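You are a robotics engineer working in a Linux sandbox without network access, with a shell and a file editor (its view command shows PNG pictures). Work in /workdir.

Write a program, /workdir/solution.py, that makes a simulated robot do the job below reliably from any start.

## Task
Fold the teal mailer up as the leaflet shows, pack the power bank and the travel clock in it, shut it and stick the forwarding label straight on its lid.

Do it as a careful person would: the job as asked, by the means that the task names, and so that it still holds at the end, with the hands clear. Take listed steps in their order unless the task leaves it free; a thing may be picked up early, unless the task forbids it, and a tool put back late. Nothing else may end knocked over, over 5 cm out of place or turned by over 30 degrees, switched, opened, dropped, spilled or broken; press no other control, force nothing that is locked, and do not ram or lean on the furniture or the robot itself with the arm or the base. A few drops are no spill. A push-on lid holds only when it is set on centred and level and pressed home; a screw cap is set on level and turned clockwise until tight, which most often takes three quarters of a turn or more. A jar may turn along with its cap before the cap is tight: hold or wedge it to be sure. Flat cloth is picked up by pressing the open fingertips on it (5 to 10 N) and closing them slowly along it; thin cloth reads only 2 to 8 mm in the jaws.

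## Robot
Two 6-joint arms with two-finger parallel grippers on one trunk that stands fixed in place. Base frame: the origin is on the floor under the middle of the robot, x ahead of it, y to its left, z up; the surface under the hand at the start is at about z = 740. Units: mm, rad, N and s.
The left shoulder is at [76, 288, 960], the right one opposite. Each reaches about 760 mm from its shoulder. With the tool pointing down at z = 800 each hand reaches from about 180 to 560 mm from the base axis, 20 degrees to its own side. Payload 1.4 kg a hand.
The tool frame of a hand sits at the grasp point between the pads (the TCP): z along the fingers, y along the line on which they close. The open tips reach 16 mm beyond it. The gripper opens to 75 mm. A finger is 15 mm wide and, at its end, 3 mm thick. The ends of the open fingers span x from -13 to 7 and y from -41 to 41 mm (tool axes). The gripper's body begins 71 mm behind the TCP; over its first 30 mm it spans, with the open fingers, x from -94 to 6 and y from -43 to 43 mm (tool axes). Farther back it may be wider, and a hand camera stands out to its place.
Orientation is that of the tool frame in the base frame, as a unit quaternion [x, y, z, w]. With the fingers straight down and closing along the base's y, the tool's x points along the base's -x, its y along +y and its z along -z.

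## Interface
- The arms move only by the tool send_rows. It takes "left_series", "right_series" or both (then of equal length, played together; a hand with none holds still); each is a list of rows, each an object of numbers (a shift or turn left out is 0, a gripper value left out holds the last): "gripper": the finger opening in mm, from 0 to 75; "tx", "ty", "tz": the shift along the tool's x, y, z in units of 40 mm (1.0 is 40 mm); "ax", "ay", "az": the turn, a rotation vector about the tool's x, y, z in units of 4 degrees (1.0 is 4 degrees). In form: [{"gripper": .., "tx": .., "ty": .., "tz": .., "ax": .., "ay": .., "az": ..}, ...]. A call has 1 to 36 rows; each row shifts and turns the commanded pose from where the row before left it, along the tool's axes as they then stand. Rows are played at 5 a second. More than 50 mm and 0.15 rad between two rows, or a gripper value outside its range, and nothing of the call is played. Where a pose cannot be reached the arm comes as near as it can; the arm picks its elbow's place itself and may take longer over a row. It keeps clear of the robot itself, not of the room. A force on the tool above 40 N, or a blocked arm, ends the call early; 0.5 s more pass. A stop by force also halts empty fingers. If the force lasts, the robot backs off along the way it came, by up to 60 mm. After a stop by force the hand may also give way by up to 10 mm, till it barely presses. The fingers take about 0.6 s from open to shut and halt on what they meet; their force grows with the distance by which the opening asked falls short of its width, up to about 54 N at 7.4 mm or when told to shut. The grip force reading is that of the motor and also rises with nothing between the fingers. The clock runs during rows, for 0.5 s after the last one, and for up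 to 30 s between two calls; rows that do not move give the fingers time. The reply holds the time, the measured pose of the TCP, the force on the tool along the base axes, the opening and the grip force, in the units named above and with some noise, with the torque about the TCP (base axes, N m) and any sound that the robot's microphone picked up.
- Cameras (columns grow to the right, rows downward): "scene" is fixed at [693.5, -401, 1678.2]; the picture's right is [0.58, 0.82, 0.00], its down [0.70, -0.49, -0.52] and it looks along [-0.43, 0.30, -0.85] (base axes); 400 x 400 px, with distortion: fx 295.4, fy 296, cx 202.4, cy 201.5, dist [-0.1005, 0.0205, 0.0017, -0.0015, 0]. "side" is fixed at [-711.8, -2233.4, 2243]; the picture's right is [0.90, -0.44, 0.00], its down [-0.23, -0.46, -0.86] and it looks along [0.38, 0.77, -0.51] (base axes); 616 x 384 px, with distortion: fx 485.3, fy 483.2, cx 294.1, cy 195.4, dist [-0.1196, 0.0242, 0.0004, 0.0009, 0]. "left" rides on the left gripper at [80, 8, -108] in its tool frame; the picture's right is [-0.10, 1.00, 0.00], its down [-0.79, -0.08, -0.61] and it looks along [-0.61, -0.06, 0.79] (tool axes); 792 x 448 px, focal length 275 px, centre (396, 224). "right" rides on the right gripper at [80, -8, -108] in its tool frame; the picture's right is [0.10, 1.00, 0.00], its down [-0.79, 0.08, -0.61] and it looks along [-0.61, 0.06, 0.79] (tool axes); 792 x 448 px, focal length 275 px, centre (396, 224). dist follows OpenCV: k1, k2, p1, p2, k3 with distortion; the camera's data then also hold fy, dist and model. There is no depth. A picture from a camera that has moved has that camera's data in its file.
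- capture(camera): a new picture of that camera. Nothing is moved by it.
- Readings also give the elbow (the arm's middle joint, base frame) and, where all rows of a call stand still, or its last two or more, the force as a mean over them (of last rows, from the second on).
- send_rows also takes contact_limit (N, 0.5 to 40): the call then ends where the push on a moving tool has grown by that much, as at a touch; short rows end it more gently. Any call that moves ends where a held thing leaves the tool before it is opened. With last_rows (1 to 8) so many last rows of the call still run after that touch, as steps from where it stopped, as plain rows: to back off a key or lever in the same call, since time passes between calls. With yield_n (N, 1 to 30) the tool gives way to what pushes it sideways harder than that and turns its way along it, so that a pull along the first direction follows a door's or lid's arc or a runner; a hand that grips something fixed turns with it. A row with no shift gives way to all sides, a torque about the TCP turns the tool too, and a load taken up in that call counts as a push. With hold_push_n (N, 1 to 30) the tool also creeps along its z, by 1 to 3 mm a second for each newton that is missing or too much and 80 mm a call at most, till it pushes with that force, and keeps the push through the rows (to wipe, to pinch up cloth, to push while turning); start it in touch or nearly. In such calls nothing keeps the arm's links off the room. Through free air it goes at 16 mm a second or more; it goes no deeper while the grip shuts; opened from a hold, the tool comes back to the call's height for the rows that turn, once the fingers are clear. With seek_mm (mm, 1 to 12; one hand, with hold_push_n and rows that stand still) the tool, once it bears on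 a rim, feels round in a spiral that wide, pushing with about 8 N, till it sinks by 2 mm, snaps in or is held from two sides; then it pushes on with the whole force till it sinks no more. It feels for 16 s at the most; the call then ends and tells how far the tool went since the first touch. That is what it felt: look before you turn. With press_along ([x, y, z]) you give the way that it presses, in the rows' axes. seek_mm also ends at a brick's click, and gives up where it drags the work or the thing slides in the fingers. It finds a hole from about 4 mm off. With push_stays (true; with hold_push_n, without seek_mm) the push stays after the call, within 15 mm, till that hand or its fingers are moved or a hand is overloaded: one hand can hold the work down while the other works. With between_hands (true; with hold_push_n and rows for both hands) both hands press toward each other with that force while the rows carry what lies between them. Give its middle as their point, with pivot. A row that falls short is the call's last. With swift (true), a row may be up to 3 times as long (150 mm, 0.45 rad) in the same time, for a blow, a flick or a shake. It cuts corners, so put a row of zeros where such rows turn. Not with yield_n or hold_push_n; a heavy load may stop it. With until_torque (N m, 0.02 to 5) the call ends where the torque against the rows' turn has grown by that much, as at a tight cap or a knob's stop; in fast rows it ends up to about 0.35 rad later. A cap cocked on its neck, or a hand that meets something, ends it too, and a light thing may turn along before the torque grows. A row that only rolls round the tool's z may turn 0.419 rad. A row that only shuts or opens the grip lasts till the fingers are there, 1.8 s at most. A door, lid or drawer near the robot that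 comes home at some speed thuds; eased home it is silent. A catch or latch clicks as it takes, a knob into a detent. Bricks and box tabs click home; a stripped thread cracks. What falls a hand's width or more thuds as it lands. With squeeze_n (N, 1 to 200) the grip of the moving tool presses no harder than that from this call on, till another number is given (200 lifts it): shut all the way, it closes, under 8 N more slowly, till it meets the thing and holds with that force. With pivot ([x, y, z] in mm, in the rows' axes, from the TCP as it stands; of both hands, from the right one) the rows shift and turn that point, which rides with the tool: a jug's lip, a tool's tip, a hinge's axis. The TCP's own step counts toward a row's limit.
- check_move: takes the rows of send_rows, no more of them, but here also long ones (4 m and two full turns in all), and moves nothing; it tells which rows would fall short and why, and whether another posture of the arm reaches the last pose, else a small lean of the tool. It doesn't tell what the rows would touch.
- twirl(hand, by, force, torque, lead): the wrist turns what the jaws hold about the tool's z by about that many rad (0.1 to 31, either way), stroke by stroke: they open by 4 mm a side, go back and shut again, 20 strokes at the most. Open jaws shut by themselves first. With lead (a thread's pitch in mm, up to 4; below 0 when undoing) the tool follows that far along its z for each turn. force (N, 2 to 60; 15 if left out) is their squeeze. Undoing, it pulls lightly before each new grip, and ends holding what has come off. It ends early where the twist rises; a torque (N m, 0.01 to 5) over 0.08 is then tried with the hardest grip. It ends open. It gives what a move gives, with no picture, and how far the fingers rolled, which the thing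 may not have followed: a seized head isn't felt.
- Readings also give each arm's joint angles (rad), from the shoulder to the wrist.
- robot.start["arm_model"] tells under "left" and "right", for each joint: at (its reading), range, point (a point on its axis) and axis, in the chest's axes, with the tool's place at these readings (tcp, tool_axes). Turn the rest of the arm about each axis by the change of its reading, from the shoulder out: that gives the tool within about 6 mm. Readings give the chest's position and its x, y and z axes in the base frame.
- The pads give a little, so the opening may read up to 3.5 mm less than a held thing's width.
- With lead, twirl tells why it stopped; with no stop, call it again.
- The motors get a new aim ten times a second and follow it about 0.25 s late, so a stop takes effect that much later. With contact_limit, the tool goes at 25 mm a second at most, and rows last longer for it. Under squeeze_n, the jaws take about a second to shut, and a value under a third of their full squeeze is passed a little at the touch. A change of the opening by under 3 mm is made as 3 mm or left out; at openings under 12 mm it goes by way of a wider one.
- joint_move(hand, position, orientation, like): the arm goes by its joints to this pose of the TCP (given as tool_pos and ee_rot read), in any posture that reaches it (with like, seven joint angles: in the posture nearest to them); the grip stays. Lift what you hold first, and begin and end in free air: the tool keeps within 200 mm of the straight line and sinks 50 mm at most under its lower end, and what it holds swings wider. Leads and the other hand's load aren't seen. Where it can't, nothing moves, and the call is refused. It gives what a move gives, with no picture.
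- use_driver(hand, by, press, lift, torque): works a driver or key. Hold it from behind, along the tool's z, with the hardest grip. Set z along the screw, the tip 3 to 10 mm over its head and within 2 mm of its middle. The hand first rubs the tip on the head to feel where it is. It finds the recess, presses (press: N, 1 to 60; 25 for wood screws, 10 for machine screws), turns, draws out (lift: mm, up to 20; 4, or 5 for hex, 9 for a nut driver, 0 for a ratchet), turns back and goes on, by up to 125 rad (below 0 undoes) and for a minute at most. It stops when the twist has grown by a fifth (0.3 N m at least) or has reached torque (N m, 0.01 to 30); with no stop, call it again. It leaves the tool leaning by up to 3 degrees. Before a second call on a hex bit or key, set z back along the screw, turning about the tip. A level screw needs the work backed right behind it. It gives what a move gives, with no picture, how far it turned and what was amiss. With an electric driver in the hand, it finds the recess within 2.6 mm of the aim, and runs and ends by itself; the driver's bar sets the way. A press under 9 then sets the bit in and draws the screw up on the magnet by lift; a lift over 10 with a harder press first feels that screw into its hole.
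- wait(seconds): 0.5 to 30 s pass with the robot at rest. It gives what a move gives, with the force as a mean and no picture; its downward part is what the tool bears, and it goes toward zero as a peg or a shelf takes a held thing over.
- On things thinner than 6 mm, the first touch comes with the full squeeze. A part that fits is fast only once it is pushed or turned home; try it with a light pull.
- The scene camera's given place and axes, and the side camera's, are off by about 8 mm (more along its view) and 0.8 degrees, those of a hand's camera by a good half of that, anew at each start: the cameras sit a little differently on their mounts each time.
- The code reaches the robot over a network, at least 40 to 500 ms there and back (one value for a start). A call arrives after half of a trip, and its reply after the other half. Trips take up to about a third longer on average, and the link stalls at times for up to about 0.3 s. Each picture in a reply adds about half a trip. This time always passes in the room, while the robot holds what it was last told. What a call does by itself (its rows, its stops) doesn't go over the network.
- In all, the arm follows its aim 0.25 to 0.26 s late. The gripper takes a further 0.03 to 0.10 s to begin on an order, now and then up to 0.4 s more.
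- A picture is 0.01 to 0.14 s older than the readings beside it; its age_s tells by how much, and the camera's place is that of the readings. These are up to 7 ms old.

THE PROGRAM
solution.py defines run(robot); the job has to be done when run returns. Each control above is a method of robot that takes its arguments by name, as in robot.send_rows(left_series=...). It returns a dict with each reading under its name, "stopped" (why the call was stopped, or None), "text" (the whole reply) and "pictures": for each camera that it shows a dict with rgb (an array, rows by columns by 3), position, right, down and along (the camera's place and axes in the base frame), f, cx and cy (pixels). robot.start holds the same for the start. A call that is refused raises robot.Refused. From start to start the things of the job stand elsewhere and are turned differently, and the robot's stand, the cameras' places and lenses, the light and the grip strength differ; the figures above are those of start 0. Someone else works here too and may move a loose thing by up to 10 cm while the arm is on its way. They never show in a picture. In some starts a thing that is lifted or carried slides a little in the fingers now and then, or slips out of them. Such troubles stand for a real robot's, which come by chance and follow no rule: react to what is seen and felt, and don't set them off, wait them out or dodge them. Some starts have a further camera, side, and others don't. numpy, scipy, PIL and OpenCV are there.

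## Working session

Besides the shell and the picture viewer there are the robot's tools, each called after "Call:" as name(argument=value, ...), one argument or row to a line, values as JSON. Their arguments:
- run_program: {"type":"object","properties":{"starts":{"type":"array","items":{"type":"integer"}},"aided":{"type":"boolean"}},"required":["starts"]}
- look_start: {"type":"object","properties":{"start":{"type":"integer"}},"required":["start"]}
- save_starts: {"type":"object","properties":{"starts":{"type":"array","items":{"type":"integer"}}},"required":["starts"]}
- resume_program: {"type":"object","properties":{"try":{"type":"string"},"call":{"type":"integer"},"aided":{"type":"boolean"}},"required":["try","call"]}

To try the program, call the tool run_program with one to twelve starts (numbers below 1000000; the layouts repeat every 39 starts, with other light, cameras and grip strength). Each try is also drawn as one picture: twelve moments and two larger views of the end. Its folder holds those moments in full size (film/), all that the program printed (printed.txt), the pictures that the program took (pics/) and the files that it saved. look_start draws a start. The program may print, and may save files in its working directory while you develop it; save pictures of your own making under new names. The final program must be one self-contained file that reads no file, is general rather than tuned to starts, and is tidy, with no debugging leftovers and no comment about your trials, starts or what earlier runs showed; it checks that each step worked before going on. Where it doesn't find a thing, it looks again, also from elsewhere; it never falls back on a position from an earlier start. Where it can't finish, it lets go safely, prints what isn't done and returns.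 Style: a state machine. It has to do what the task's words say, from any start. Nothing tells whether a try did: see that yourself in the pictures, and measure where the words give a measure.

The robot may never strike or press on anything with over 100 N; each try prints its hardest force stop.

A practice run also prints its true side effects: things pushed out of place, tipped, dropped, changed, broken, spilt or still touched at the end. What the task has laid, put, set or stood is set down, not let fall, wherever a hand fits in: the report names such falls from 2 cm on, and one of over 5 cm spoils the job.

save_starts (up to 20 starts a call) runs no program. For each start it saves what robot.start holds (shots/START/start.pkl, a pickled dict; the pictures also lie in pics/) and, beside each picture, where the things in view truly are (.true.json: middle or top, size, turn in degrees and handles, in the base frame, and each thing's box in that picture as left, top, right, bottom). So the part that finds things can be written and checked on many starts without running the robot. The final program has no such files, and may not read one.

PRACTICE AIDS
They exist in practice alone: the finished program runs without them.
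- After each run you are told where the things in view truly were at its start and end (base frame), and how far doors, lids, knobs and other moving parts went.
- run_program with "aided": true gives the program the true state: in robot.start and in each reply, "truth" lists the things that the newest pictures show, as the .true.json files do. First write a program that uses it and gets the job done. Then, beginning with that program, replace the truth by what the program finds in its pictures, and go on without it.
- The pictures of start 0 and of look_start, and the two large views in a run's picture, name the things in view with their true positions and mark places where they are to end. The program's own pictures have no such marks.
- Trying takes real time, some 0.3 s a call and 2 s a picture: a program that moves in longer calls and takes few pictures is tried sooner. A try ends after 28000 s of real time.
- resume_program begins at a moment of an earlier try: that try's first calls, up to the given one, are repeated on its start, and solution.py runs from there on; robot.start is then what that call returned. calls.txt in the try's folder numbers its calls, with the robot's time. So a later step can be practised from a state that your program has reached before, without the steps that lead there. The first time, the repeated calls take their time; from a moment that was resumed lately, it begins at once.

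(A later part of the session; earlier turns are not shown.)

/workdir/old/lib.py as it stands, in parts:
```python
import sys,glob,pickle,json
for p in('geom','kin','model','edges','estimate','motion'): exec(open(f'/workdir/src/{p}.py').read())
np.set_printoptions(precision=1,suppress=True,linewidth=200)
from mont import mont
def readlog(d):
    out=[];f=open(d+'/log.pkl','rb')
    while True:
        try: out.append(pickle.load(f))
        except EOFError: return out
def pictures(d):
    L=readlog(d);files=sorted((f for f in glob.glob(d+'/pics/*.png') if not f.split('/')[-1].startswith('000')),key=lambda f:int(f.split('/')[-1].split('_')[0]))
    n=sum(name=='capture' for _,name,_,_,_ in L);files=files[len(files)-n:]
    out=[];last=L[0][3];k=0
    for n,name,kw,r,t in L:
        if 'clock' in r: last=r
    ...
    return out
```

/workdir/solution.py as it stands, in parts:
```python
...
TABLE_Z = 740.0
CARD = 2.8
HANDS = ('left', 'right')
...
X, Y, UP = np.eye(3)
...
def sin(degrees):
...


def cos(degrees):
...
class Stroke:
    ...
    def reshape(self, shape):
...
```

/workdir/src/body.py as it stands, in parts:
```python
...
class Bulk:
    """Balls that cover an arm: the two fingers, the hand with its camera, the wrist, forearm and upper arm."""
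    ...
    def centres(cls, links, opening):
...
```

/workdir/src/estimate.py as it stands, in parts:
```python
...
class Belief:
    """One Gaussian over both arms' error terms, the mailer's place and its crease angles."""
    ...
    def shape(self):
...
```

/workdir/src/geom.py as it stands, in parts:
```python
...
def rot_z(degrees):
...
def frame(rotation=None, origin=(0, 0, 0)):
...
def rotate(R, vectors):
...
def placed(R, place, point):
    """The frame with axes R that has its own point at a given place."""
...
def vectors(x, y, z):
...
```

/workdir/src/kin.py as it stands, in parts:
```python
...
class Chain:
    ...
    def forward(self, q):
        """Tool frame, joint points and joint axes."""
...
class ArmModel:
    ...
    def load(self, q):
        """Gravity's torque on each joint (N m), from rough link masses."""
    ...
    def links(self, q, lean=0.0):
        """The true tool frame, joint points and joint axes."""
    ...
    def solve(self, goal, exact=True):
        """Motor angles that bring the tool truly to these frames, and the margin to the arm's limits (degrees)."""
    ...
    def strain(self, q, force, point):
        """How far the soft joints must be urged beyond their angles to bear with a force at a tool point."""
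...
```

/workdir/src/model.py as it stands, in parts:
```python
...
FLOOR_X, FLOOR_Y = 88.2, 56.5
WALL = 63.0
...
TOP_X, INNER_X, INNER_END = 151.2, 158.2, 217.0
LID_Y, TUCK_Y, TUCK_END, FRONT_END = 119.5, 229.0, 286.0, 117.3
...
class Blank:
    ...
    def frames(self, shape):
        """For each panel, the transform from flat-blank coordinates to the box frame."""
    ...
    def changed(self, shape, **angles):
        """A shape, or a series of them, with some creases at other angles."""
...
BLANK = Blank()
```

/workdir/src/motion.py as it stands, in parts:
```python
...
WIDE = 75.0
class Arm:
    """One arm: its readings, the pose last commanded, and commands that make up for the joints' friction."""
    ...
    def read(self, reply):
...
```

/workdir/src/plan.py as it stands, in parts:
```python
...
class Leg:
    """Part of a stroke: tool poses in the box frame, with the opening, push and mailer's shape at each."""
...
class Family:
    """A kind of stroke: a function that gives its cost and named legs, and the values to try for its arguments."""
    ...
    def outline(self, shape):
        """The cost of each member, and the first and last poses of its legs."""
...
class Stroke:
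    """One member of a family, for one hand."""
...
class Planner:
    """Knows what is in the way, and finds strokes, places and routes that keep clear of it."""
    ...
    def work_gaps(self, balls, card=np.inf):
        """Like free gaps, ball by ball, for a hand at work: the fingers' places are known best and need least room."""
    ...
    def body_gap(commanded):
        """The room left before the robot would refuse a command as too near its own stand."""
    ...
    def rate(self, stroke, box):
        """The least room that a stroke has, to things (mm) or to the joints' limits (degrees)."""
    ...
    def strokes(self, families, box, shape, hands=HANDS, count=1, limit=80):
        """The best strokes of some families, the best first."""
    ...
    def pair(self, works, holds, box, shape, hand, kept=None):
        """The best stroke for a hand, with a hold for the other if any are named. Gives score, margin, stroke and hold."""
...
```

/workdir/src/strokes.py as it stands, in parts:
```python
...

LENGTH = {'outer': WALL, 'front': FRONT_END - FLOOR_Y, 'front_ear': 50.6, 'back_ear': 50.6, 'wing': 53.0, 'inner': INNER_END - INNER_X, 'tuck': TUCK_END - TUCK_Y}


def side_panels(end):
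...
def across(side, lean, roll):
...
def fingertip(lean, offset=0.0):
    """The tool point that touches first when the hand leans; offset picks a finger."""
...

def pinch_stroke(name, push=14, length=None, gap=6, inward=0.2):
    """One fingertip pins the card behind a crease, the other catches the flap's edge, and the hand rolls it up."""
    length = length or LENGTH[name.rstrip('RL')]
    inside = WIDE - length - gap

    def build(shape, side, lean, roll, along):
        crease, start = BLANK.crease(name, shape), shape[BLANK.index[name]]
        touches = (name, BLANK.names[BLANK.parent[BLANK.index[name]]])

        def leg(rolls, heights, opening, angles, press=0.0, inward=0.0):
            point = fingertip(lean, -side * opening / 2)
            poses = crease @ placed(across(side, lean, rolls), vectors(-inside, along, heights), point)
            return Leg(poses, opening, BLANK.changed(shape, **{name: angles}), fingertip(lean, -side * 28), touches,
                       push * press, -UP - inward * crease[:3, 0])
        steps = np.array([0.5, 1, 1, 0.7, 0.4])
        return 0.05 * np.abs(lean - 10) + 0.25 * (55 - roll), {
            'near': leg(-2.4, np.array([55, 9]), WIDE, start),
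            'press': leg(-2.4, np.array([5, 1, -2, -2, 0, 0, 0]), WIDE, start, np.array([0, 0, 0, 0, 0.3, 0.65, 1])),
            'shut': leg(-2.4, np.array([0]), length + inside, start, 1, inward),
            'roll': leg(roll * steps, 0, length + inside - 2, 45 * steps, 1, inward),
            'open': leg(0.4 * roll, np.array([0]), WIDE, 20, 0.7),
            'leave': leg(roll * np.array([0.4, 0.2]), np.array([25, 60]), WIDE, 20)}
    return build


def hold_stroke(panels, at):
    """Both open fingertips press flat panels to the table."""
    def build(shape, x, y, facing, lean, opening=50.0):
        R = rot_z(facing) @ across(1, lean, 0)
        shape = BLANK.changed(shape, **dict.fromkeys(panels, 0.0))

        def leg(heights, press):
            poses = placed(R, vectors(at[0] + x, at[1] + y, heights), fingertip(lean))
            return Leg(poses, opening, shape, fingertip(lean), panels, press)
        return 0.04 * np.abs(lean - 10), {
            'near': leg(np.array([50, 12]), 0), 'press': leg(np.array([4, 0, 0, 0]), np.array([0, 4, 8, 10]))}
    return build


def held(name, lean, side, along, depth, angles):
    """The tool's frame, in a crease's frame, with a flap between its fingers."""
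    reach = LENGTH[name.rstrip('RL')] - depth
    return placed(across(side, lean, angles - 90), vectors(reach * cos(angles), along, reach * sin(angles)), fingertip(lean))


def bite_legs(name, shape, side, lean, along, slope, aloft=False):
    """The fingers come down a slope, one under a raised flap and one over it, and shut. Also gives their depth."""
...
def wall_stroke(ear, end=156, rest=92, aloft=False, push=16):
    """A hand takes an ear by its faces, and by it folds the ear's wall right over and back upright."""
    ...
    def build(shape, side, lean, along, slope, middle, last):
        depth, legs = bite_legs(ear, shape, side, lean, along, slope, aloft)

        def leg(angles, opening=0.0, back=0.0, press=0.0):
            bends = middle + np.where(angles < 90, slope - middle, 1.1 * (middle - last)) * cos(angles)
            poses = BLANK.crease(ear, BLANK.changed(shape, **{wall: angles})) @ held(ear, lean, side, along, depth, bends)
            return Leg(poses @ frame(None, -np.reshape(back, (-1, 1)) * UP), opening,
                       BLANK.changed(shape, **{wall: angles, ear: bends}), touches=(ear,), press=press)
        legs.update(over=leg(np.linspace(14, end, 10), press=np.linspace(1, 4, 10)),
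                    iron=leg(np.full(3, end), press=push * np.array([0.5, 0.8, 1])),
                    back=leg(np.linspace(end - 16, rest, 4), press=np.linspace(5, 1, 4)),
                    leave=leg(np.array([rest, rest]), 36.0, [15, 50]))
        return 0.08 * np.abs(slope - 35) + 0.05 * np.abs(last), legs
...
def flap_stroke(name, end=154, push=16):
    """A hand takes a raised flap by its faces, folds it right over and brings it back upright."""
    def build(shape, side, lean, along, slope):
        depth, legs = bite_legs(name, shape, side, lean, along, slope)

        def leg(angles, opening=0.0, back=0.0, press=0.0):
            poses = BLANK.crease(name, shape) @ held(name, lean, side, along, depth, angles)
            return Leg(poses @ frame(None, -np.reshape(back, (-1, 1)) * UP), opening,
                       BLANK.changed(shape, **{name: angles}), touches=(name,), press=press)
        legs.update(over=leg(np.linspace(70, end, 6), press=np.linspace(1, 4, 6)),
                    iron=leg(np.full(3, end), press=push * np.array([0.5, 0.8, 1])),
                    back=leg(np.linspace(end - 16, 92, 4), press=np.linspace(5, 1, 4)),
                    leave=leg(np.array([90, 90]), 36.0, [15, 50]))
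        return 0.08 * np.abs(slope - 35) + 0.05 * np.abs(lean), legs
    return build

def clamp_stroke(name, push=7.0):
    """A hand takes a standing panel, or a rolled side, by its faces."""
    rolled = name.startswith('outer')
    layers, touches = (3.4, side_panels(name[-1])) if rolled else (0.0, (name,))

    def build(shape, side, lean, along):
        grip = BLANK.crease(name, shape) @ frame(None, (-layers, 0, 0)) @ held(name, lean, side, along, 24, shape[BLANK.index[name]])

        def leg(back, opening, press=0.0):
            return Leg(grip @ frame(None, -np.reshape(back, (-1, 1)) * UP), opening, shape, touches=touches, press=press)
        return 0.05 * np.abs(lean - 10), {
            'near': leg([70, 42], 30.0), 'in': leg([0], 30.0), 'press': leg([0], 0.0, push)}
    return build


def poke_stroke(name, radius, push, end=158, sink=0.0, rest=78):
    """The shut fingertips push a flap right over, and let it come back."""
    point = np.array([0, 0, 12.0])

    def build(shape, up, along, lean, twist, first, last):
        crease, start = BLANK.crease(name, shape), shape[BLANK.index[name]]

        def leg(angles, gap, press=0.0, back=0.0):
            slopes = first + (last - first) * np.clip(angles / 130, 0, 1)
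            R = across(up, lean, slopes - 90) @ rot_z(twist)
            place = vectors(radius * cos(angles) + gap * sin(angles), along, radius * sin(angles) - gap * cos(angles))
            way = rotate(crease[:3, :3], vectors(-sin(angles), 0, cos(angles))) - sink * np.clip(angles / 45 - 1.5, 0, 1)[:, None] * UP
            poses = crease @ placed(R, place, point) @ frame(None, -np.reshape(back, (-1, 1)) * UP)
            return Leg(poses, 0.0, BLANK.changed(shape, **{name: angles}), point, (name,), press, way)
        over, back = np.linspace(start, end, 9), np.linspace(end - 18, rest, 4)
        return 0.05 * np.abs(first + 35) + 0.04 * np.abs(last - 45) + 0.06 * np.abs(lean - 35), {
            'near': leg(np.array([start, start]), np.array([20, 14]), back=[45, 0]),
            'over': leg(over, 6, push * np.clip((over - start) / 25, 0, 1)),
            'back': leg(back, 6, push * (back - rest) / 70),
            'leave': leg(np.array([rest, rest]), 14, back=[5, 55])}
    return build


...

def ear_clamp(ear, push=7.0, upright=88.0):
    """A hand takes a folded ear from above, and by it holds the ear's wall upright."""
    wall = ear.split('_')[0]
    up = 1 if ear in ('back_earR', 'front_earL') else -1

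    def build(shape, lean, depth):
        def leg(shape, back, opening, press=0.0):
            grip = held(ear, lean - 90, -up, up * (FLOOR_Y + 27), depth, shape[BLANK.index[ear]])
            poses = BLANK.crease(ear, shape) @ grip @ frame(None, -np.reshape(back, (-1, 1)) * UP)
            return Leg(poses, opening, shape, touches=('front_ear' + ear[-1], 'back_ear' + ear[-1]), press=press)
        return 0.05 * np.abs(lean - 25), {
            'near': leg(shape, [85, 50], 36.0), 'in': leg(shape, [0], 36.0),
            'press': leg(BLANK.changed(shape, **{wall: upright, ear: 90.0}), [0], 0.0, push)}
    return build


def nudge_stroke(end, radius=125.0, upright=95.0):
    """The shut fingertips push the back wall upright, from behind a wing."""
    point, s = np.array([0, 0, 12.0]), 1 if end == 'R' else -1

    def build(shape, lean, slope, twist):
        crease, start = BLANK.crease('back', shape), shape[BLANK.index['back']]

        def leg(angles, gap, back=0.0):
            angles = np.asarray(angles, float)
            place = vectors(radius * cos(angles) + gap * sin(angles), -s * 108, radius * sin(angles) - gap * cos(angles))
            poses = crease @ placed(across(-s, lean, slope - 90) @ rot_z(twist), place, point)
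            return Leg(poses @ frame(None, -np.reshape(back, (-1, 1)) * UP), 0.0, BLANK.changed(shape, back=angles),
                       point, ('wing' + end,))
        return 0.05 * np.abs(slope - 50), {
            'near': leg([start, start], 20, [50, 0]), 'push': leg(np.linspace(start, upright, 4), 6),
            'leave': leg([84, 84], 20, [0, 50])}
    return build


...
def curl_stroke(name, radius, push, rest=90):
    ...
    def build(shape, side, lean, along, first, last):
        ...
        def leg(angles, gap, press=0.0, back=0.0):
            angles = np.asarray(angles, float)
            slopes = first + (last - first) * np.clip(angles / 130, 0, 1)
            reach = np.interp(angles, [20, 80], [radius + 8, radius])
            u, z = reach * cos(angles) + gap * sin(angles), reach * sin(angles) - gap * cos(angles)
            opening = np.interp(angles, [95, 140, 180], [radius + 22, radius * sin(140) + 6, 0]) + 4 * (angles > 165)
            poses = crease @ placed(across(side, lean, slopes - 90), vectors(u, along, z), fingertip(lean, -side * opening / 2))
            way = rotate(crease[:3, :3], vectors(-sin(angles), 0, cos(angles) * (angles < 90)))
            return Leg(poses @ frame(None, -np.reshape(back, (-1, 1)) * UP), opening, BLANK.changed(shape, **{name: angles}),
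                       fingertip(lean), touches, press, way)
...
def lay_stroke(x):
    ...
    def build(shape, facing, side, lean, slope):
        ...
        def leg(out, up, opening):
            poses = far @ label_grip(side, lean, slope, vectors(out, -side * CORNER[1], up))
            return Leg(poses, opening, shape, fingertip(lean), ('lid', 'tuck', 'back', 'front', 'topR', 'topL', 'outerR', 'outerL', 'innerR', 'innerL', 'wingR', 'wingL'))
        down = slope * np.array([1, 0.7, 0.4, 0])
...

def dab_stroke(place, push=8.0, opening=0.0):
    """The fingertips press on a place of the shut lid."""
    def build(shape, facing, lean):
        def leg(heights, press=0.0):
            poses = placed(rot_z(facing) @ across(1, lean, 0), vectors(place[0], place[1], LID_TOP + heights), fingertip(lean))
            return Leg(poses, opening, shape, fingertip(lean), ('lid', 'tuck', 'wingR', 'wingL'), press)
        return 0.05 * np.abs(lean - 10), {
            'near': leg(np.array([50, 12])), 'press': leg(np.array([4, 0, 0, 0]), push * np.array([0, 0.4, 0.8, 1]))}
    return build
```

```bash
cd /workdir; python3 - <<'E'
import re
s=open('src/strokes.py').read()
a=s.index('def pinch_stroke'); b=s.index('def hold_stroke')
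s=s[:a]+'''def pinch_stroke(name, push=14.0, gap=6.0):
    """One fingertip pins the card behind a crease, the other catches the flap's edge, and the hand rolls it up."""
    touches = (name, BLANK.names[BLANK.parent[BLANK.index[name]]])

    def build(shape, side, lean, along):
        crease, start = BLANK.crease(name, shape), shape[BLANK.index[name]]
        inside = WIDE - length_of(name) * cos(start) - gap

        def leg(rolls, heights, opening, angles, press=0.0, inward=0.0):
            point = fingertip(lean, -side * np.asarray(opening) / 2)
            poses = crease @ placed(across(side, lean, np.asarray(rolls)), vectors(-inside, along, heights), point)
            return Leg(poses, opening, BLANK.changed(shape, **{name: angles}), fingertip(lean, -side * 28), touches,
                       push * np.asarray(press), -UP - inward * crease[:3, 0])
        return 0.05 * np.abs(lean - 10), {
            'near': leg(-2.4, [55, 9], WIDE, start),
            'press': leg(-2.4, [5, 1, -2, -2, 0, 0, 0], WIDE, start, [0, 0, 0, 0, 0.3, 0.65, 1]),
            'shut': leg(-2.4, [0], WIDE - gap, start, 1, 0.1),
            'roll': leg([10, 20, 30, 40], 0, [58, 49, 48, 48], [27, 35, 46, 56], 1),
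            'open': leg([20, 13], 0, [55, WIDE], 23, 1),
            'leave': leg([16, 8], [25, 60], WIDE, 23)}
    return build


'''+s[b:]
a=s.index('def ear_clamp'); b=s.index('def nudge_stroke')
s=s[:a]+s[b:]
s=s.replace("""LENGTH = {'outer': WALL, 'front': FRONT_END - FLOOR_Y, 'front_ear': 50.6, 'back_ear': 50.6, 'wing': 53.0, 'inner': INNER_END - INNER_X, 'tuck': TUCK_END - TUCK_Y}

""","""def length_of(name):
    return {'outer': WALL, 'front': FRONT_END - FLOOR_Y, 'tuck': TUCK_END - TUCK_Y}.get(name.rstrip('RL'), 50.6)

""")
s=s.replace("LENGTH[name.rstrip('RL')]","length_of(name)")
open('src/strokes.py','w').write(s)
E
cat > tmp/lay.py <<'E'
from lib import *
import time
st=pickle.load(open('/workdir/shots/3/start.pkl','rb'));A={h:Arm(h,st) for h in HANDS}
B=Belief({h:A[h].model for h in HANDS});P=Planner(A,B)
class Open:
    near,right=200,-560
    def gaps(s,p): return np.minimum(720-p[...,0],560-p[...,1])
    def support(s,p): return np.minimum(p[...,0]-s.near,p[...,1]-s.right)
P.ground=Open()
FLAT=np.zeros(BLANK.count)
def box(x,y,yaw): return frame(rot_z(yaw),(x,y,TABLE_Z+CARD/2))
def show(s): return s.hand[0]+' '+' '.join(f'{k}={v[0]:.0f}' for k,v in s.values.items())+f' m={s.margin:.0f} s={s.score:.0f}' if s else '-'
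def nm(i): return 'tip' if i%18<7 and i<36 else 'fin' if i<36 else 'palm' if i<48 else 'cyl' if i<53 else 'cam' if i<60 else 'wrist' if i<65 else 'arm'
def explain(s,bx,P=P):
    arm=P.arms[s.hand]
    for n,leg in s.legs.items():
        base=frame(None,leg.raised*UP)@bx
        q,spare=arm.model.solve(base@leg.poses,exact=False);balls=Bulk.centres(arm.model.links(q),leg.openings)
        urged=q+arm.model.strain(q,rotate(bx[:3,:3],leg.forces),leg.point)
        card=(BLANK.gaps(base@BLANK.frames(leg.shape),balls)-Bulk.RADII+2)*Bulk.CARE;card[:,leg.touches,:Bulk.FINGERS]=np.inf
        room=P.work_gaps(balls);i=np.unravel_index(card.argmin(),card.shape);j=np.unravel_index(room.argmin(),room.shape)
        print(f'  {n}: spare {spare.min():.0f}@{spare.argmin()} q{np.degrees(q[spare.argmin()]).round()} urged {arm.model.spare(urged).min()+4:.0f} card {card.min():.0f}@{i[0]} {BLANK.names[i[1]]} {nm(i[2])} room {room.min():.0f}@{j[0]} {nm(j[1])} body {P.body_gap(Bulk.centres(arm.chain.forward(urged),leg.openings)).min():.0f}')
def best(fam,bx,shape,hands=HANDS,limit=300,P=P):
    out=[]
    cost,poses=fam.outline(shape)
    for h in hands:
        spare=P.arms[h].model.solve(bx@poses,exact=False)[1].min(1);bound=np.minimum(spare,14)-cost
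        for r in np.argsort(-bound)[:limit]:
            if out and max(o.score for o in out)>=bound[r]: break
            s=Stroke(fam,r,h,shape);P.rate(s,bx);out.append(s)
    return max(out,key=lambda s:s.score)
def chart(f,xs=(360,400,440,480),ys=(-100,-50,0,50,100),yaws=range(-180,-29,15)):
    print('        ',*[f'{w:4d}' for w in yaws])
    for x in xs:
        for y in ys: print(f'{x} {y:4d}',*[(lambda v:'   .' if v is None or v<=0 else f'{v:4.0f}')(f(box(x,y,w))) for w in yaws])
E
cat > tmp/m1.py <<'E'
from lay import *
b=box(416,-29,-119)
PR=Family(pinch_stroke('front_earL'),side=(1,-1),lean=(0,10,20),along=(72,78,84))
s=best(PR,b,FLAT,['left']);print(show(s));explain(s,b)
E=BLANK.changed(FLAT,front_earL=23)
W=Family(wall_stroke('front_earL',92,52),side=[1],lean=[40],along=[98],slope=[45],middle=[0],last=[0])
s=best(W,b,E,['left']);print(show(s));explain(s,b);b=box(390,-58,-109);P.rate(s,b);explain(s,b)
F=BLANK.changed(FLAT,front_earL=18,front=45)
D=Family(flap_stroke('front'),side=(1,-1),lean=range(-30,50,10),along=(-50,-25,25,50),slope=[46])
s=best(D,b,F);print(show(s));explain(s,b)
E
cd tmp; python3 m1.py
```

```text
l side=1 lean=10 along=84 m=12 s=12
  near: spare 50@0 q[29. 35. 98. 38. 87.  1.] urged 54 card 56@1 outerL tip room 23@1 tip body 118
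  press: spare 60@0 q[ 29.  41. 101.  28.  87.   1.] urged 64 card 39@2 outerL tip room 12@2 tip body 102
  shut: spare 60@0 q[ 30.  41. 102.  28.  88.   1.] urged 65 card 41@0 outerL tip room 14@0 tip body 98
  roll: spare 42@3 q[ 50.  53.  86.  46. 130.  19.] urged 48 card 35@3 floor tip room 15@3 tip body 53
  open: spare 54@0 q[ 41.  44.  97.  34. 111.   9.] urged 59 card 45@0 floor tip room 16@0 tip body 74
  leave: spare 48@1 q[34. 34. 96. 40. 98.  4.] urged 52 card 92@0 floor tip room 41@0 tip body 105
l side=1 lean=40 along=98 slope=45 middle=0 last=0 m=15 s=13
  near: spare 32@0 q[  4.  29. 132. -14.  40.   8.] urged 36 card 32@1 front_earL tip room 17@1 tip body 93
  in: spare 35@0 q[  8.  37. 136. -30.  43.  13.] urged 39 card 59@0 front_earL palm room 17@0 tip body 80
  shut: spare 35@0 q[  8.  36. 136. -29.  43.  13.] urged 39 card 62@0 front_earL palm room 35@0 tip body 80
  over: spare 16@9 q[ 7. 69. 66. 72. 45. 58.] urged 21 card 16@9 innerL fin room 15@9 fin body 97
  iron: spare 16@0 q[ 7. 69. 66. 72. 45. 58.] urged 22 card 16@0 innerL fin room 15@0 fin body 230
  back: spare 20@0 q[ 8. 67. 68. 68. 45. 42.] urged 26 card 21@0 innerL fin room 18@0 palm body 186
  leave: spare 24@1 q[ 5. 55. 75. 64. 48. 18.] urged 28 card 57@0 innerL palm room 46@0 fin body 194
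  near: spare 21@0 q[ 14.  22. 154. -43.  54.  29.] urged 25 card 34@1 front_earL tip room 17@1 tip body 22
  in: spare 21@0 q[ 20.  35. 154. -59.  58.  34.] urged 25 card 58@0 front_earL palm room 17@0 tip body 14
  shut: spare 21@0 q[ 20.  34. 154. -58.  58.  34.] urged 25 card 60@0 front_earL palm room 36@0 tip body 14
  over: spare 32@0 q[ 19.  27. 143. -27.  56.  35.] urged 36 card 17@9 innerL fin room 16@9 fin body 31
  iron: spare 33@0 q[ 11.  52. 100.  40.  41.  78.] urged 43 card 17@0 innerL fin room 16@0 fin body 169
  back: spare 33@0 q[ 12.  50. 102.  36.  41.  62.] urged 41 card 22@0 innerL fin room 19@0 palm body 128
  leave: spare 38@1 q[  9.  38. 107.  36.  46.  37.] urged 42 card 58@0 innerL palm room 46@0 fin body 136
r side=1 lean=40 along=-50 slope=46 m=6 s=3
  near: spare 34@1 q[ 68.  27. 141. -38. 120. -34.] urged 38 card 38@1 front tip room 59@1 tip body 19
  in: spare 34@0 q[ 64.  33. 141. -46. 116. -37.] urged 38 card 12@0 front cam room 35@0 tip body 19
  shut: spare 34@0 q[ 65.  35. 141. -47. 117. -36.] urged 38 card 12@0 front cam room 42@0 tip body 12
  over: spare 13@5 q[ 21.  77.  56.  67.  21. -37.] urged 19 card 6@5 back palm room 7@5 palm body 84
  iron: spare 13@0 q[ 21.  77.  56.  67.  21. -37.] urged 22 card 6@0 back palm room 7@0 palm body 185
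  back: spare 23@0 q[ 24.  58.  82.  39.  31. -28.] urged 30 card 12@1 front_earR cam room 38@0 palm body 116
  leave: spare 46@1 q[ 38.  16. 129.   0.  69. -26.] urged 50 card 24@0 front_earR cam room 64@0 tip body 106
```

```bash
cd /workdir/tmp; cat > m2.py <<'E'
from lay import *
def m(fams,shape,hand,holds=()):
    def f(b):
        r=P.pair(fams,holds,b,shape,hand); return r[1] if r[2] else None
    return f
t=time.time()
PR=[Family(pinch_stroke('front_earL'),side=(1,-1),lean=(0,10,20),along=(78,))]
print('PR');chart(m(PR,FLAT,'left'),xs=(340,400,460),ys=(-100,0,100),yaws=range(-180,180,20));print(time.time()-t)
E=BLANK.changed(FLAT,front_earL=23)
W=[Family(wall_stroke('front_earL',92,52),side=[1],lean=(30,40),along=(90,98),slope=[45],middle=[0],last=[0])]
H=[Family(hold_stroke(['outerR','floor','topR','innerR'],(100,0)),x=(-20,20),y=[0],facing=range(0,360,30),lean=[10,25])]
print('half');chart(m(W,E,'left',H));print(time.time()-t)
F=BLANK.changed(FLAT,front_earL=18,front=45)
D=[Family(flap_stroke('front'),side=(1,-1),lean=range(20,51,10),along=(-50,-25,25,50),slope=[46])]
print('direct');chart(m(D,F,'right'));print(time.time()-t)
E
python3 m2.py
```

```text
PR
         -180 -160 -140 -120 -100  -80  -60  -40  -20    0   20   40   60   80  100  120  140  160
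340 -100   10   11   11    1    .    .    .    .    .    .    .    .    .    .    .    .    .    .
340    0   11   12   12    1    .    .    .    .    .    .   10   10   10    4    .    .    .   11
340  100   12   12   12    1    .    .    .    .    .    .   12   11   11   11   11   11   11   11
400 -100    .   10   11   11    6    .    .    .    .    .    .    .    .    .    .    .    .    .
400    0   10   11   11   12   12    .    .    .    .    .    2   10    .    .    .    .    .    .
400  100   11   11   12   12   13   12    4    3    4   12   12   11   10   10   10    3    3    8
460 -100    .    .   10   11    .    .    .    .    .    .    .    .    .    .    .    .    .    .
460    0    .   10   11   11   12    7    .    .    .    .    .    .    .    .    .    .    .    .
460  100    .   10   11   12   12   12    8    .    .    .    .    8   10    .    .    .    .    .
4.294924259185791
half
         -180 -165 -150 -135 -120 -105  -90  -75  -60  -45  -30
360 -100    .    .    .    .   14    .    .    .    .    .    .
360  -50    .    .    .    .   14    .    .    .    .    .    .
360    0    .    .    .    .   14    .    .    .    .    .    .
360   50    .    .    .    .   14    .    .    .    .    .    .
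360  100    .    .    .    .   12    .    .    .    .    .    .
400 -100    .    .    .    .   14    9    .    .    .    .    .
400  -50    .    .    .    .   14    9    .    .    .    .    .
400    0    .    .    .    .   14    9    .    .    .    .    .
400   50    .    .    .    .   10    9    .    .    .    .    .
400  100    .    .    .    .    4    9    .    .    .    .    .
440 -100    .    .    .    .    5   14    .    .    .    .    .
440  -50    .    .    .    .    7   14    6    .    .    .    .
440    0    .    .    .    .    3   14    6    .    .    .    .
440   50    .    .    .    .    .   14    6    .    .    .    .
440  100    .    .    .    .    .   14    6    .    .    .    .
480 -100    .    .    .    .    .   14    1    .    .    .    .
480  -50    .    .    .    .    .   14   12    .    .    .    .
480    0    .    .    .    .    .   14   14    .    .    .    .
480   50    .    .    .    .    .   14   14    5    .    .    .
480  100    .    .    .    .    .   12   14    6    .    .    .
21.003596544265747
direct
         -180 -165 -150 -135 -120 -105  -90  -75  -60  -45  -30
360 -100    .   11   13    7    .    .    .    .    .    .    .
360  -50    .    7   11    7    .    .    .    .    .    .    .
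360    0    .    .    7    1    .    .    .    .    .    .    .
360   50    .    .    .    .    .    .    .    .    .    .    .
360  100    .    .    .    .    .    .    .    .    .    .    .
400 -100    .   11   13   12   10    .    .    .    .    .    .
400  -50    .    6   10   12   10    2    .    .    .    .    .
400    0    .    .    7   10    9    4    .    .    .    .    .
400   50    .    .    .    7    8    4    .    .    .    .    .
400  100    .    .    .    6    5    4    .    .    .    .    .
440 -100    .   11   13   12    6    .    .    .    .    .    .
440  -50    .    7   13   12    7    1    .    .    .    .    .
440    0    .    2   10   12   10    2    .    .    .    .    .
440   50    .    .    6   11    9    1    .    .    .    .    .
440  100    .    .    2    6    8    1    .    .    .    .    .
480 -100    .   11   12   10    3    .    .    .    .    .    .
480  -50    .    7   12   10    6    .    .    .    .    .    .
480    0    .    2   10   10    6    .    .    .    .    .    .
480   50    .    .    7   10    6    .    .    .    .    .    .
480  100    .    .    1    7    5    .    .    .    .    .    .
36.36226558685303
```

```bash
cd /workdir; python3 - <<'E'
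s=open('src/strokes.py').read()
def rep(a,b,n=1):
    global s
    assert s.count(a)>=1,a
    s=s.replace(a,b) if n==0 else s.replace(a,b,n)
# hold
a=s.index('def hold_stroke'); b=s.index('def held(')
s=s[:a]+'''def press_stroke(touches, height=0.0, opening=0.0, push=8.0):
    """The fingertips press down on level card."""
    def build(shape, x, y, facing, lean):
        def leg(heights, press=0.0):
            poses = placed(rot_z(facing) @ across(1, lean, 0), vectors(x, y, height + heights), fingertip(lean))
            return Leg(poses, opening, shape, fingertip(lean), touches, press)
        return 0.04 * np.abs(lean - 10), {
            'near': leg(np.array([50, 12])), 'press': leg(np.array([4, 0, 0, 0]), push * np.array([0, 0.4, 0.8, 1]))}
    return build


'''+s[b:]
a=s.index('def dab_stroke'); s=s[:a].rstrip('\n')+'\n'
rep("""        legs.update(over=leg(np.linspace(14, end, 10), press=np.linspace(1, 4, 10)),""",
"""        start = shape[BLANK.index[wall]]
        for part in legs.values():
            part.raised = 16.0 * (aloft and start < 30)
        legs.update(over=leg(np.linspace(start + 14, end, 10), press=np.linspace(1, 4, 10)),""")
rep("""    def build(shape, side, lean, along, slope):
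        depth, legs = bite_legs(name, shape, side, lean, along, slope)
""","""    def build(shape, side, lean, along):
        start = shape[BLANK.index[name]]
        depth, legs = bite_legs(name, shape, side, lean, along, start)
""")
rep("over=leg(np.linspace(70, end, 6)","over=leg(np.linspace(start + 24, end, 6)")
rep("return 0.08 * np.abs(slope - 35) + 0.05 * np.abs(lean), legs","return 0.05 * np.abs(lean), legs")
a=s.index('def clamp_stroke'); b=s.index('def poke_stroke')
s=s[:a]+'''def clamp_stroke(name, push, upright=None):
    """A hand takes a standing wall, or a rolled side, by its faces, and bears down on it."""
    layers, touches = (3.4, side_panels(name[-1])) if name.startswith('outer') else (0.0, (name,))

    def build(shape, side, lean, along):
        crease, start = BLANK.crease(name, shape) @ frame(None, (-layers, 0, 0)), shape[BLANK.index[name]]

        def leg(angle, back, opening, press=0.0):
            poses = crease @ held(name, lean, side, along, 24, angle) @ frame(None, -np.reshape(back, (-1, 1)) * UP)
            return Leg(poses, opening, BLANK.changed(shape, **{name: angle}), touches=touches, press=press)
        return 0.05 * np.abs(lean - 10), {
            'near': leg(start, [70, 42], 30.0), 'in': leg(start, [0], 30.0), 'press': leg(upright or start, [0], 0.0, push)}
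    return build


'''+s[b:]
rep("""            reach = np.interp(angles, [20, 80], [radius + 8, radius])
            u, z = reach * cos(angles) + gap * sin(angles), reach * sin(angles) - gap * cos(angles)
""","""            reach, give = np.interp(angles, [20, 80], [radius + 4, radius]), np.interp(angles, [0, 25, 80, 115], [0, 10, 10, 0])
            u, z = reach * cos(angles) + gap * sin(angles), reach * sin(angles) - gap * cos(angles) + give * (gap < 10)
""")
rep("""('lid', 'tuck', 'back', 'front', 'topR', 'topL', 'outerR', 'outerL', 'innerR', 'innerL', 'wingR', 'wingL'))""","BLANK.names)")
open('src/strokes.py','w').write(s)
E
cat runs/091*/dev.txt | cut -c1-200 | tail -42; awk '/^def trial/{f=1} f' runs/091_start34/solution.py | cut -c1-300;  awk '/^def trial/{f=1} f' runs/090_start34/solution.py | cut -c1-300
```

```text
716 look right 228 300 0.38 [ 423.   -15.3  741.4   -0.    -0.  -128.5] true [426.0, -11.0, 741.0] -128.0
716 curled | [426.0, -11.0, 741.0] -128.0 0 b=91 f=90 iL=98 iR=86 oL=90 oR=90 tL=81 tR=93 wingL=91 wingR=20
722 look left 88 155 0.31 [ 427.3  -14.3  741.4    0.    -0.  -128.3] true [426.0, -11.0, 741.0] -128.0
723 free | [426.0, -11.0, 741.0] -128.0 0 f=89 feL=90 iR=86 oL=90 oR=90 tL=81 tR=93 tuck=58 wingL=91 wingR=20
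723 checkpoint wingR
723 chose right {'side': -1, 'lean': 30, 'along': 0} margin 16 0.0s
725 look right 146 160 0.34 [ 424.   -12.3  741.4    0.    -0.  -128.1] true [426.0, -11.0, 741.0] -128.0
732 over1 e [-1.2  1.6  3. ] o [-4.8  2.5  3.2] lid 4.8 tuck 72.6 A [ -6.1  -1.3 -19.6] B r 40 a 72 w 61.0 F [ 0.4 -7.5  3.9] [426.0, -11.0, 741.0] -128.0 0
735 over2 e [-1.3 -2.2  3.7] o [-7.1 -3.4 10.2] lid 6.5 tuck 85.3 A [-20.7  -1.7 -16. ] B r 40 a 84 w 61.0 F [-1.5 -2.9  0.7] [426.0, -11.0, 741.0] -128.0 0
738 over3 e [ 0.4 -2.8 -3.8] o [-8.2 -7.5  9.1] lid 8.3 tuck 86.2 A [-26.6  -0.4 -11.3] B r 42 a 84 w 61.0 F [ 1.1 -2.4 -0.3] [426.0, -11.0, 741.0] -128.0 0
740 over4 e [0.5 1.1 1.3] o [-7.8 -6.6 10.2] lid 13.6 tuck 100.5 A [-42.8  -0.3  -3.2] B r 42 a 97 w 58.2 F [ 4.8  0.6 -1.3] [426.0, -11.0, 741.0] -128.0 0
744 shut0 e [0.6 0.3 1.2] o [-6.3 -2.   6. ] lid 14.7 tuck 107.7 A [-48.7  -0.1   1.2] B r 43 a 104 w 55.5 F [ 3.2 -5.2  3.3] [426.0, -11.0, 741.0] -128.0 0
747 shut1 e [ 1.   0.5 -1.2] o [-5.2 -1.8  2.3] lid 15.0 tuck 111.0 A [-49.    0.5   1.2] B r 41 a 108 w 52.6 F [ 3.5  1.9 -2.7] [426.0, -11.0, 741.0] -128.0 0
750 swing0 e [ 0.3 -1.4  2.4] o [-4.9 -2.9  4.3] lid 22.8 tuck 119.8 A [-53.6  -0.2   2.6] B r 47 a 115 w 52.3 F [ 2.8  5.2 -4.4] [425.0, -10.0, 741.0] -128.0 0
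754 swing1 e [ 0.2 -2.4  0.8] o [ -4.8 -10.6   5.6] lid 31.5 tuck 121.3 A [-53.   -0.4   3.3] B r 49 a 115 w 52.5 F [-0.7  5.3 -3.5] [425.0, -10.0, 741.0] -128.0 0
758 swing2 e [ 1.2 -4.2 -2.3] o [ -2.4 -21.7  -2.3] lid 37.9 tuck 123.6 A [-51.5   0.2   4.3] B r 56 a 117 w 52.6 F [ 0.3  5.2 -4.3] [425.0, -10.0, 741.0] -128.0 0
762 lower0 e [ 1.4 -2.6 -2.4] o [ -0.1 -21.2  -5.8] lid 44.5 tuck 123.5 A [-51.3   0.8   4.3] B r 55 a 116 w 52.6 F [ 4.5  0.8 -4.7] [424.0, -10.0, 741.0] -128.0 0
765 lower1 e [ 2.  -2.3 -4.1] o [  2.5 -19.2 -10.4] lid 50.9 tuck 123.6 A [-51.3   0.2   3.7] B r 55 a 117 w 52.6 F [ 3.9  0.2 -6. ] [424.0, -9.0, 741.0] -128.0 0
768 lower2 e [ 2.  -1.1 -3.9] o [  4.4 -16.6 -13.8] lid 58.3 tuck 122.9 A [-51.    0.2   3.3] B r 53 a 116 w 52.6 F [ 3.7 -0.5 -7. ] [424.0, -9.0, 741.0] -128.0 0
772 press0 e [1.3 4.2 5.2] o [  6.2 -10.8  -6.1] lid 71.2 tuck 113.6 A [-49.8   0.3   2.5] B r 33 a 101 w 52.6 F [ 2.5 -2.9 -4.6] [424.0, -9.0, 741.0] -128.0 0
775 press1 e [-0.2  3.3  2.4] o [ 6.4 -7.  -2. ] lid 72.9 tuck 102.3 A [-50.6   0.    1.2] B r 22 a 81 w 57.9 F [-2.8  4.8 -1.8] [423.0, -9.0, 741.0] -128.0 0
777 press2 e [-1.4  0.2 -1.6] o [ 5.3 -6.8 -3.4] lid 76.6 tuck 100.4 A [-52.9  -0.9   1.4] B r 27 a 53 w 72.0 F [-0.1  0.3 -5.1] [423.0, -9.0, 741.0] -128.0 0
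779 press3 e [-0.6  0.  -0.4] o [ 4.8 -6.8 -3.7] lid 88.9 tuck 90.7 A [-53.4  -0.9   0.7] B r 25 a 48 w 72.0 F [ 0.2  0.9 -6.7] [423.0, -9.0, 741.0] -128.0 0
781 press4 e [-0.5  0.3  0.7] o [ 4.4 -6.6 -3.2] lid 89.1 tuck 90.5 A [-53.1  -0.8   1.2] B r 25 a 49 w 72.0 F [  0.9  -6.3 -12.9] [423.0, -9.0, 741.0] -128.0 0
783 left lid 82.7 tuck 96.0 A [-39.4 -32.2 -55.3] B r 44 a -49 w 71.8 F [-1.1  4.8  1.2] [423.0, -9.0, 741.0] -128.0 0
785 look right 259 272 0.29 [ 415.9  -11.6  741.4    0.    -0.  -128.4] true [423.0, -9.0, 741.0] -128.0
787 end | [423.0, -9.0, 741.0] -128.0 0 f=89 feL=90 feR=90 iR=85 lid=83 oR=90 tL=81 tR=94 tuck=96 wingL=90 wingR=-22
787 checkpoint closed
787 chose left {'side': 1, 'lean': 0, 'slope': 20} margin 19 0.0s
796 in tip [-372.5 -103.6   73.4] 43.5 [-1.4  0.9  2. ] label [-322.1  -81.6   74. ] 1.0 0 [815.0, 816.0] box [423.0, -9.0, 741.0] -128.0 [596.0, 266.0, 777.0]
799 peel tip [-370.3 -100.4   82.9] 0.0 [-7.  -5.  -4.7] label [-320.3  -78.9   84. ] 1.0 0 [815.0, 835.0] box [423.0, -9.0, 741.0] -128.0 [596.0, 266.0, 777.0]
801 lift tip [-367.8 -119.5  184.7] 0.0 [ 0.2 -0.8 -2.8] label [-321.7 -108.   164. ] -3.0 59 [873.0, 937.0] box [423.0, -9.0, 741.0] -128.0 [594.0, 267.0, 777.0]
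801 checkpoint peeled
801 chose left {'facing': -90, 'side': 1, 'lean': 0, 'slope': 25} margin 15 0.0s
807 near tip [-30.8 -12.7 131. ] 0.0 [ 0.7  0.1 -2.2] label [-13.7   5.5 103. ] -9.0 59 [809.0, 880.0] box [421.0, -13.0, 741.0] -130.0 [594.0, 267.0, 777.0]
807 checkpoint above
812 near tip [-33.1 -13.1  97.8] 0.0 [-0.3 -0.7  2. ] label [-0.3  5.  88. ] 5.0 17 [809.0, 848.0] box [421.0, -13.0, 741.0] -130.0 [594.0, 267.0, 777.0]
815 down tip [-32.9 -13.   87.3] 0.0 [ 3.2 -0.9 -2.9] label [ 9.1  6.3 81. ] 3.0 22 [808.0, 836.0] box [421.0, -13.0, 741.0] -130.0 [594.0, 267.0, 777.0]
820 down tip [-31.6 -15.2  81.7] 0.0 [-2.4  1.8  2.6] label [10.4  4.8 79. ] 3.0 12 [809.0, 831.0] box [421.0, -13.0, 741.0] -130.0 [594.0, 267.0, 777.0]
825 down tip [-30.6 -15.3  79.4] 0.0 [ 0.3  0.2 -2.7] label [11.1  5.4 78. ] 3.0 11 [809.0, 829.0] box [421.0, -13.0, 741.0] -130.0 [594.0, 267.0, 777.0]
830 down tip [-30.8 -17.   68.1] 0.0 [-1.8  2.1  5.1] label [11.  4. 71.] 4.0 2 [806.0, 818.0] box [421.0, -13.0, 741.0] -130.0 [594.0, 267.0, 777.0]
830 checkpoint laid
def trial(robot):
    L = Lab(robot, '/workdir/runs/090_start34/ck_wingL.pkl')
    L.planner.blocks.pop('power bank', 0); L.planner.blocks.pop('travel clock', 0)
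    L.carry(420, -30, -130); L.home(); wing(L, 'R'); close(L); label(L)
def trial(robot):
    L = Lab(robot, '/workdir/runs/074_start34/ck_packed.pkl')
    L.planner.blocks.pop('power bank', 0); L.planner.blocks.pop('travel clock', 0)
    L.carry(430, 20, -55); L.home(); L.save('moved')
    tuck(L); wing(L, 'L'); L.carry(420, -30, -130); L.home(); wing(L, 'R'); close(L)
```

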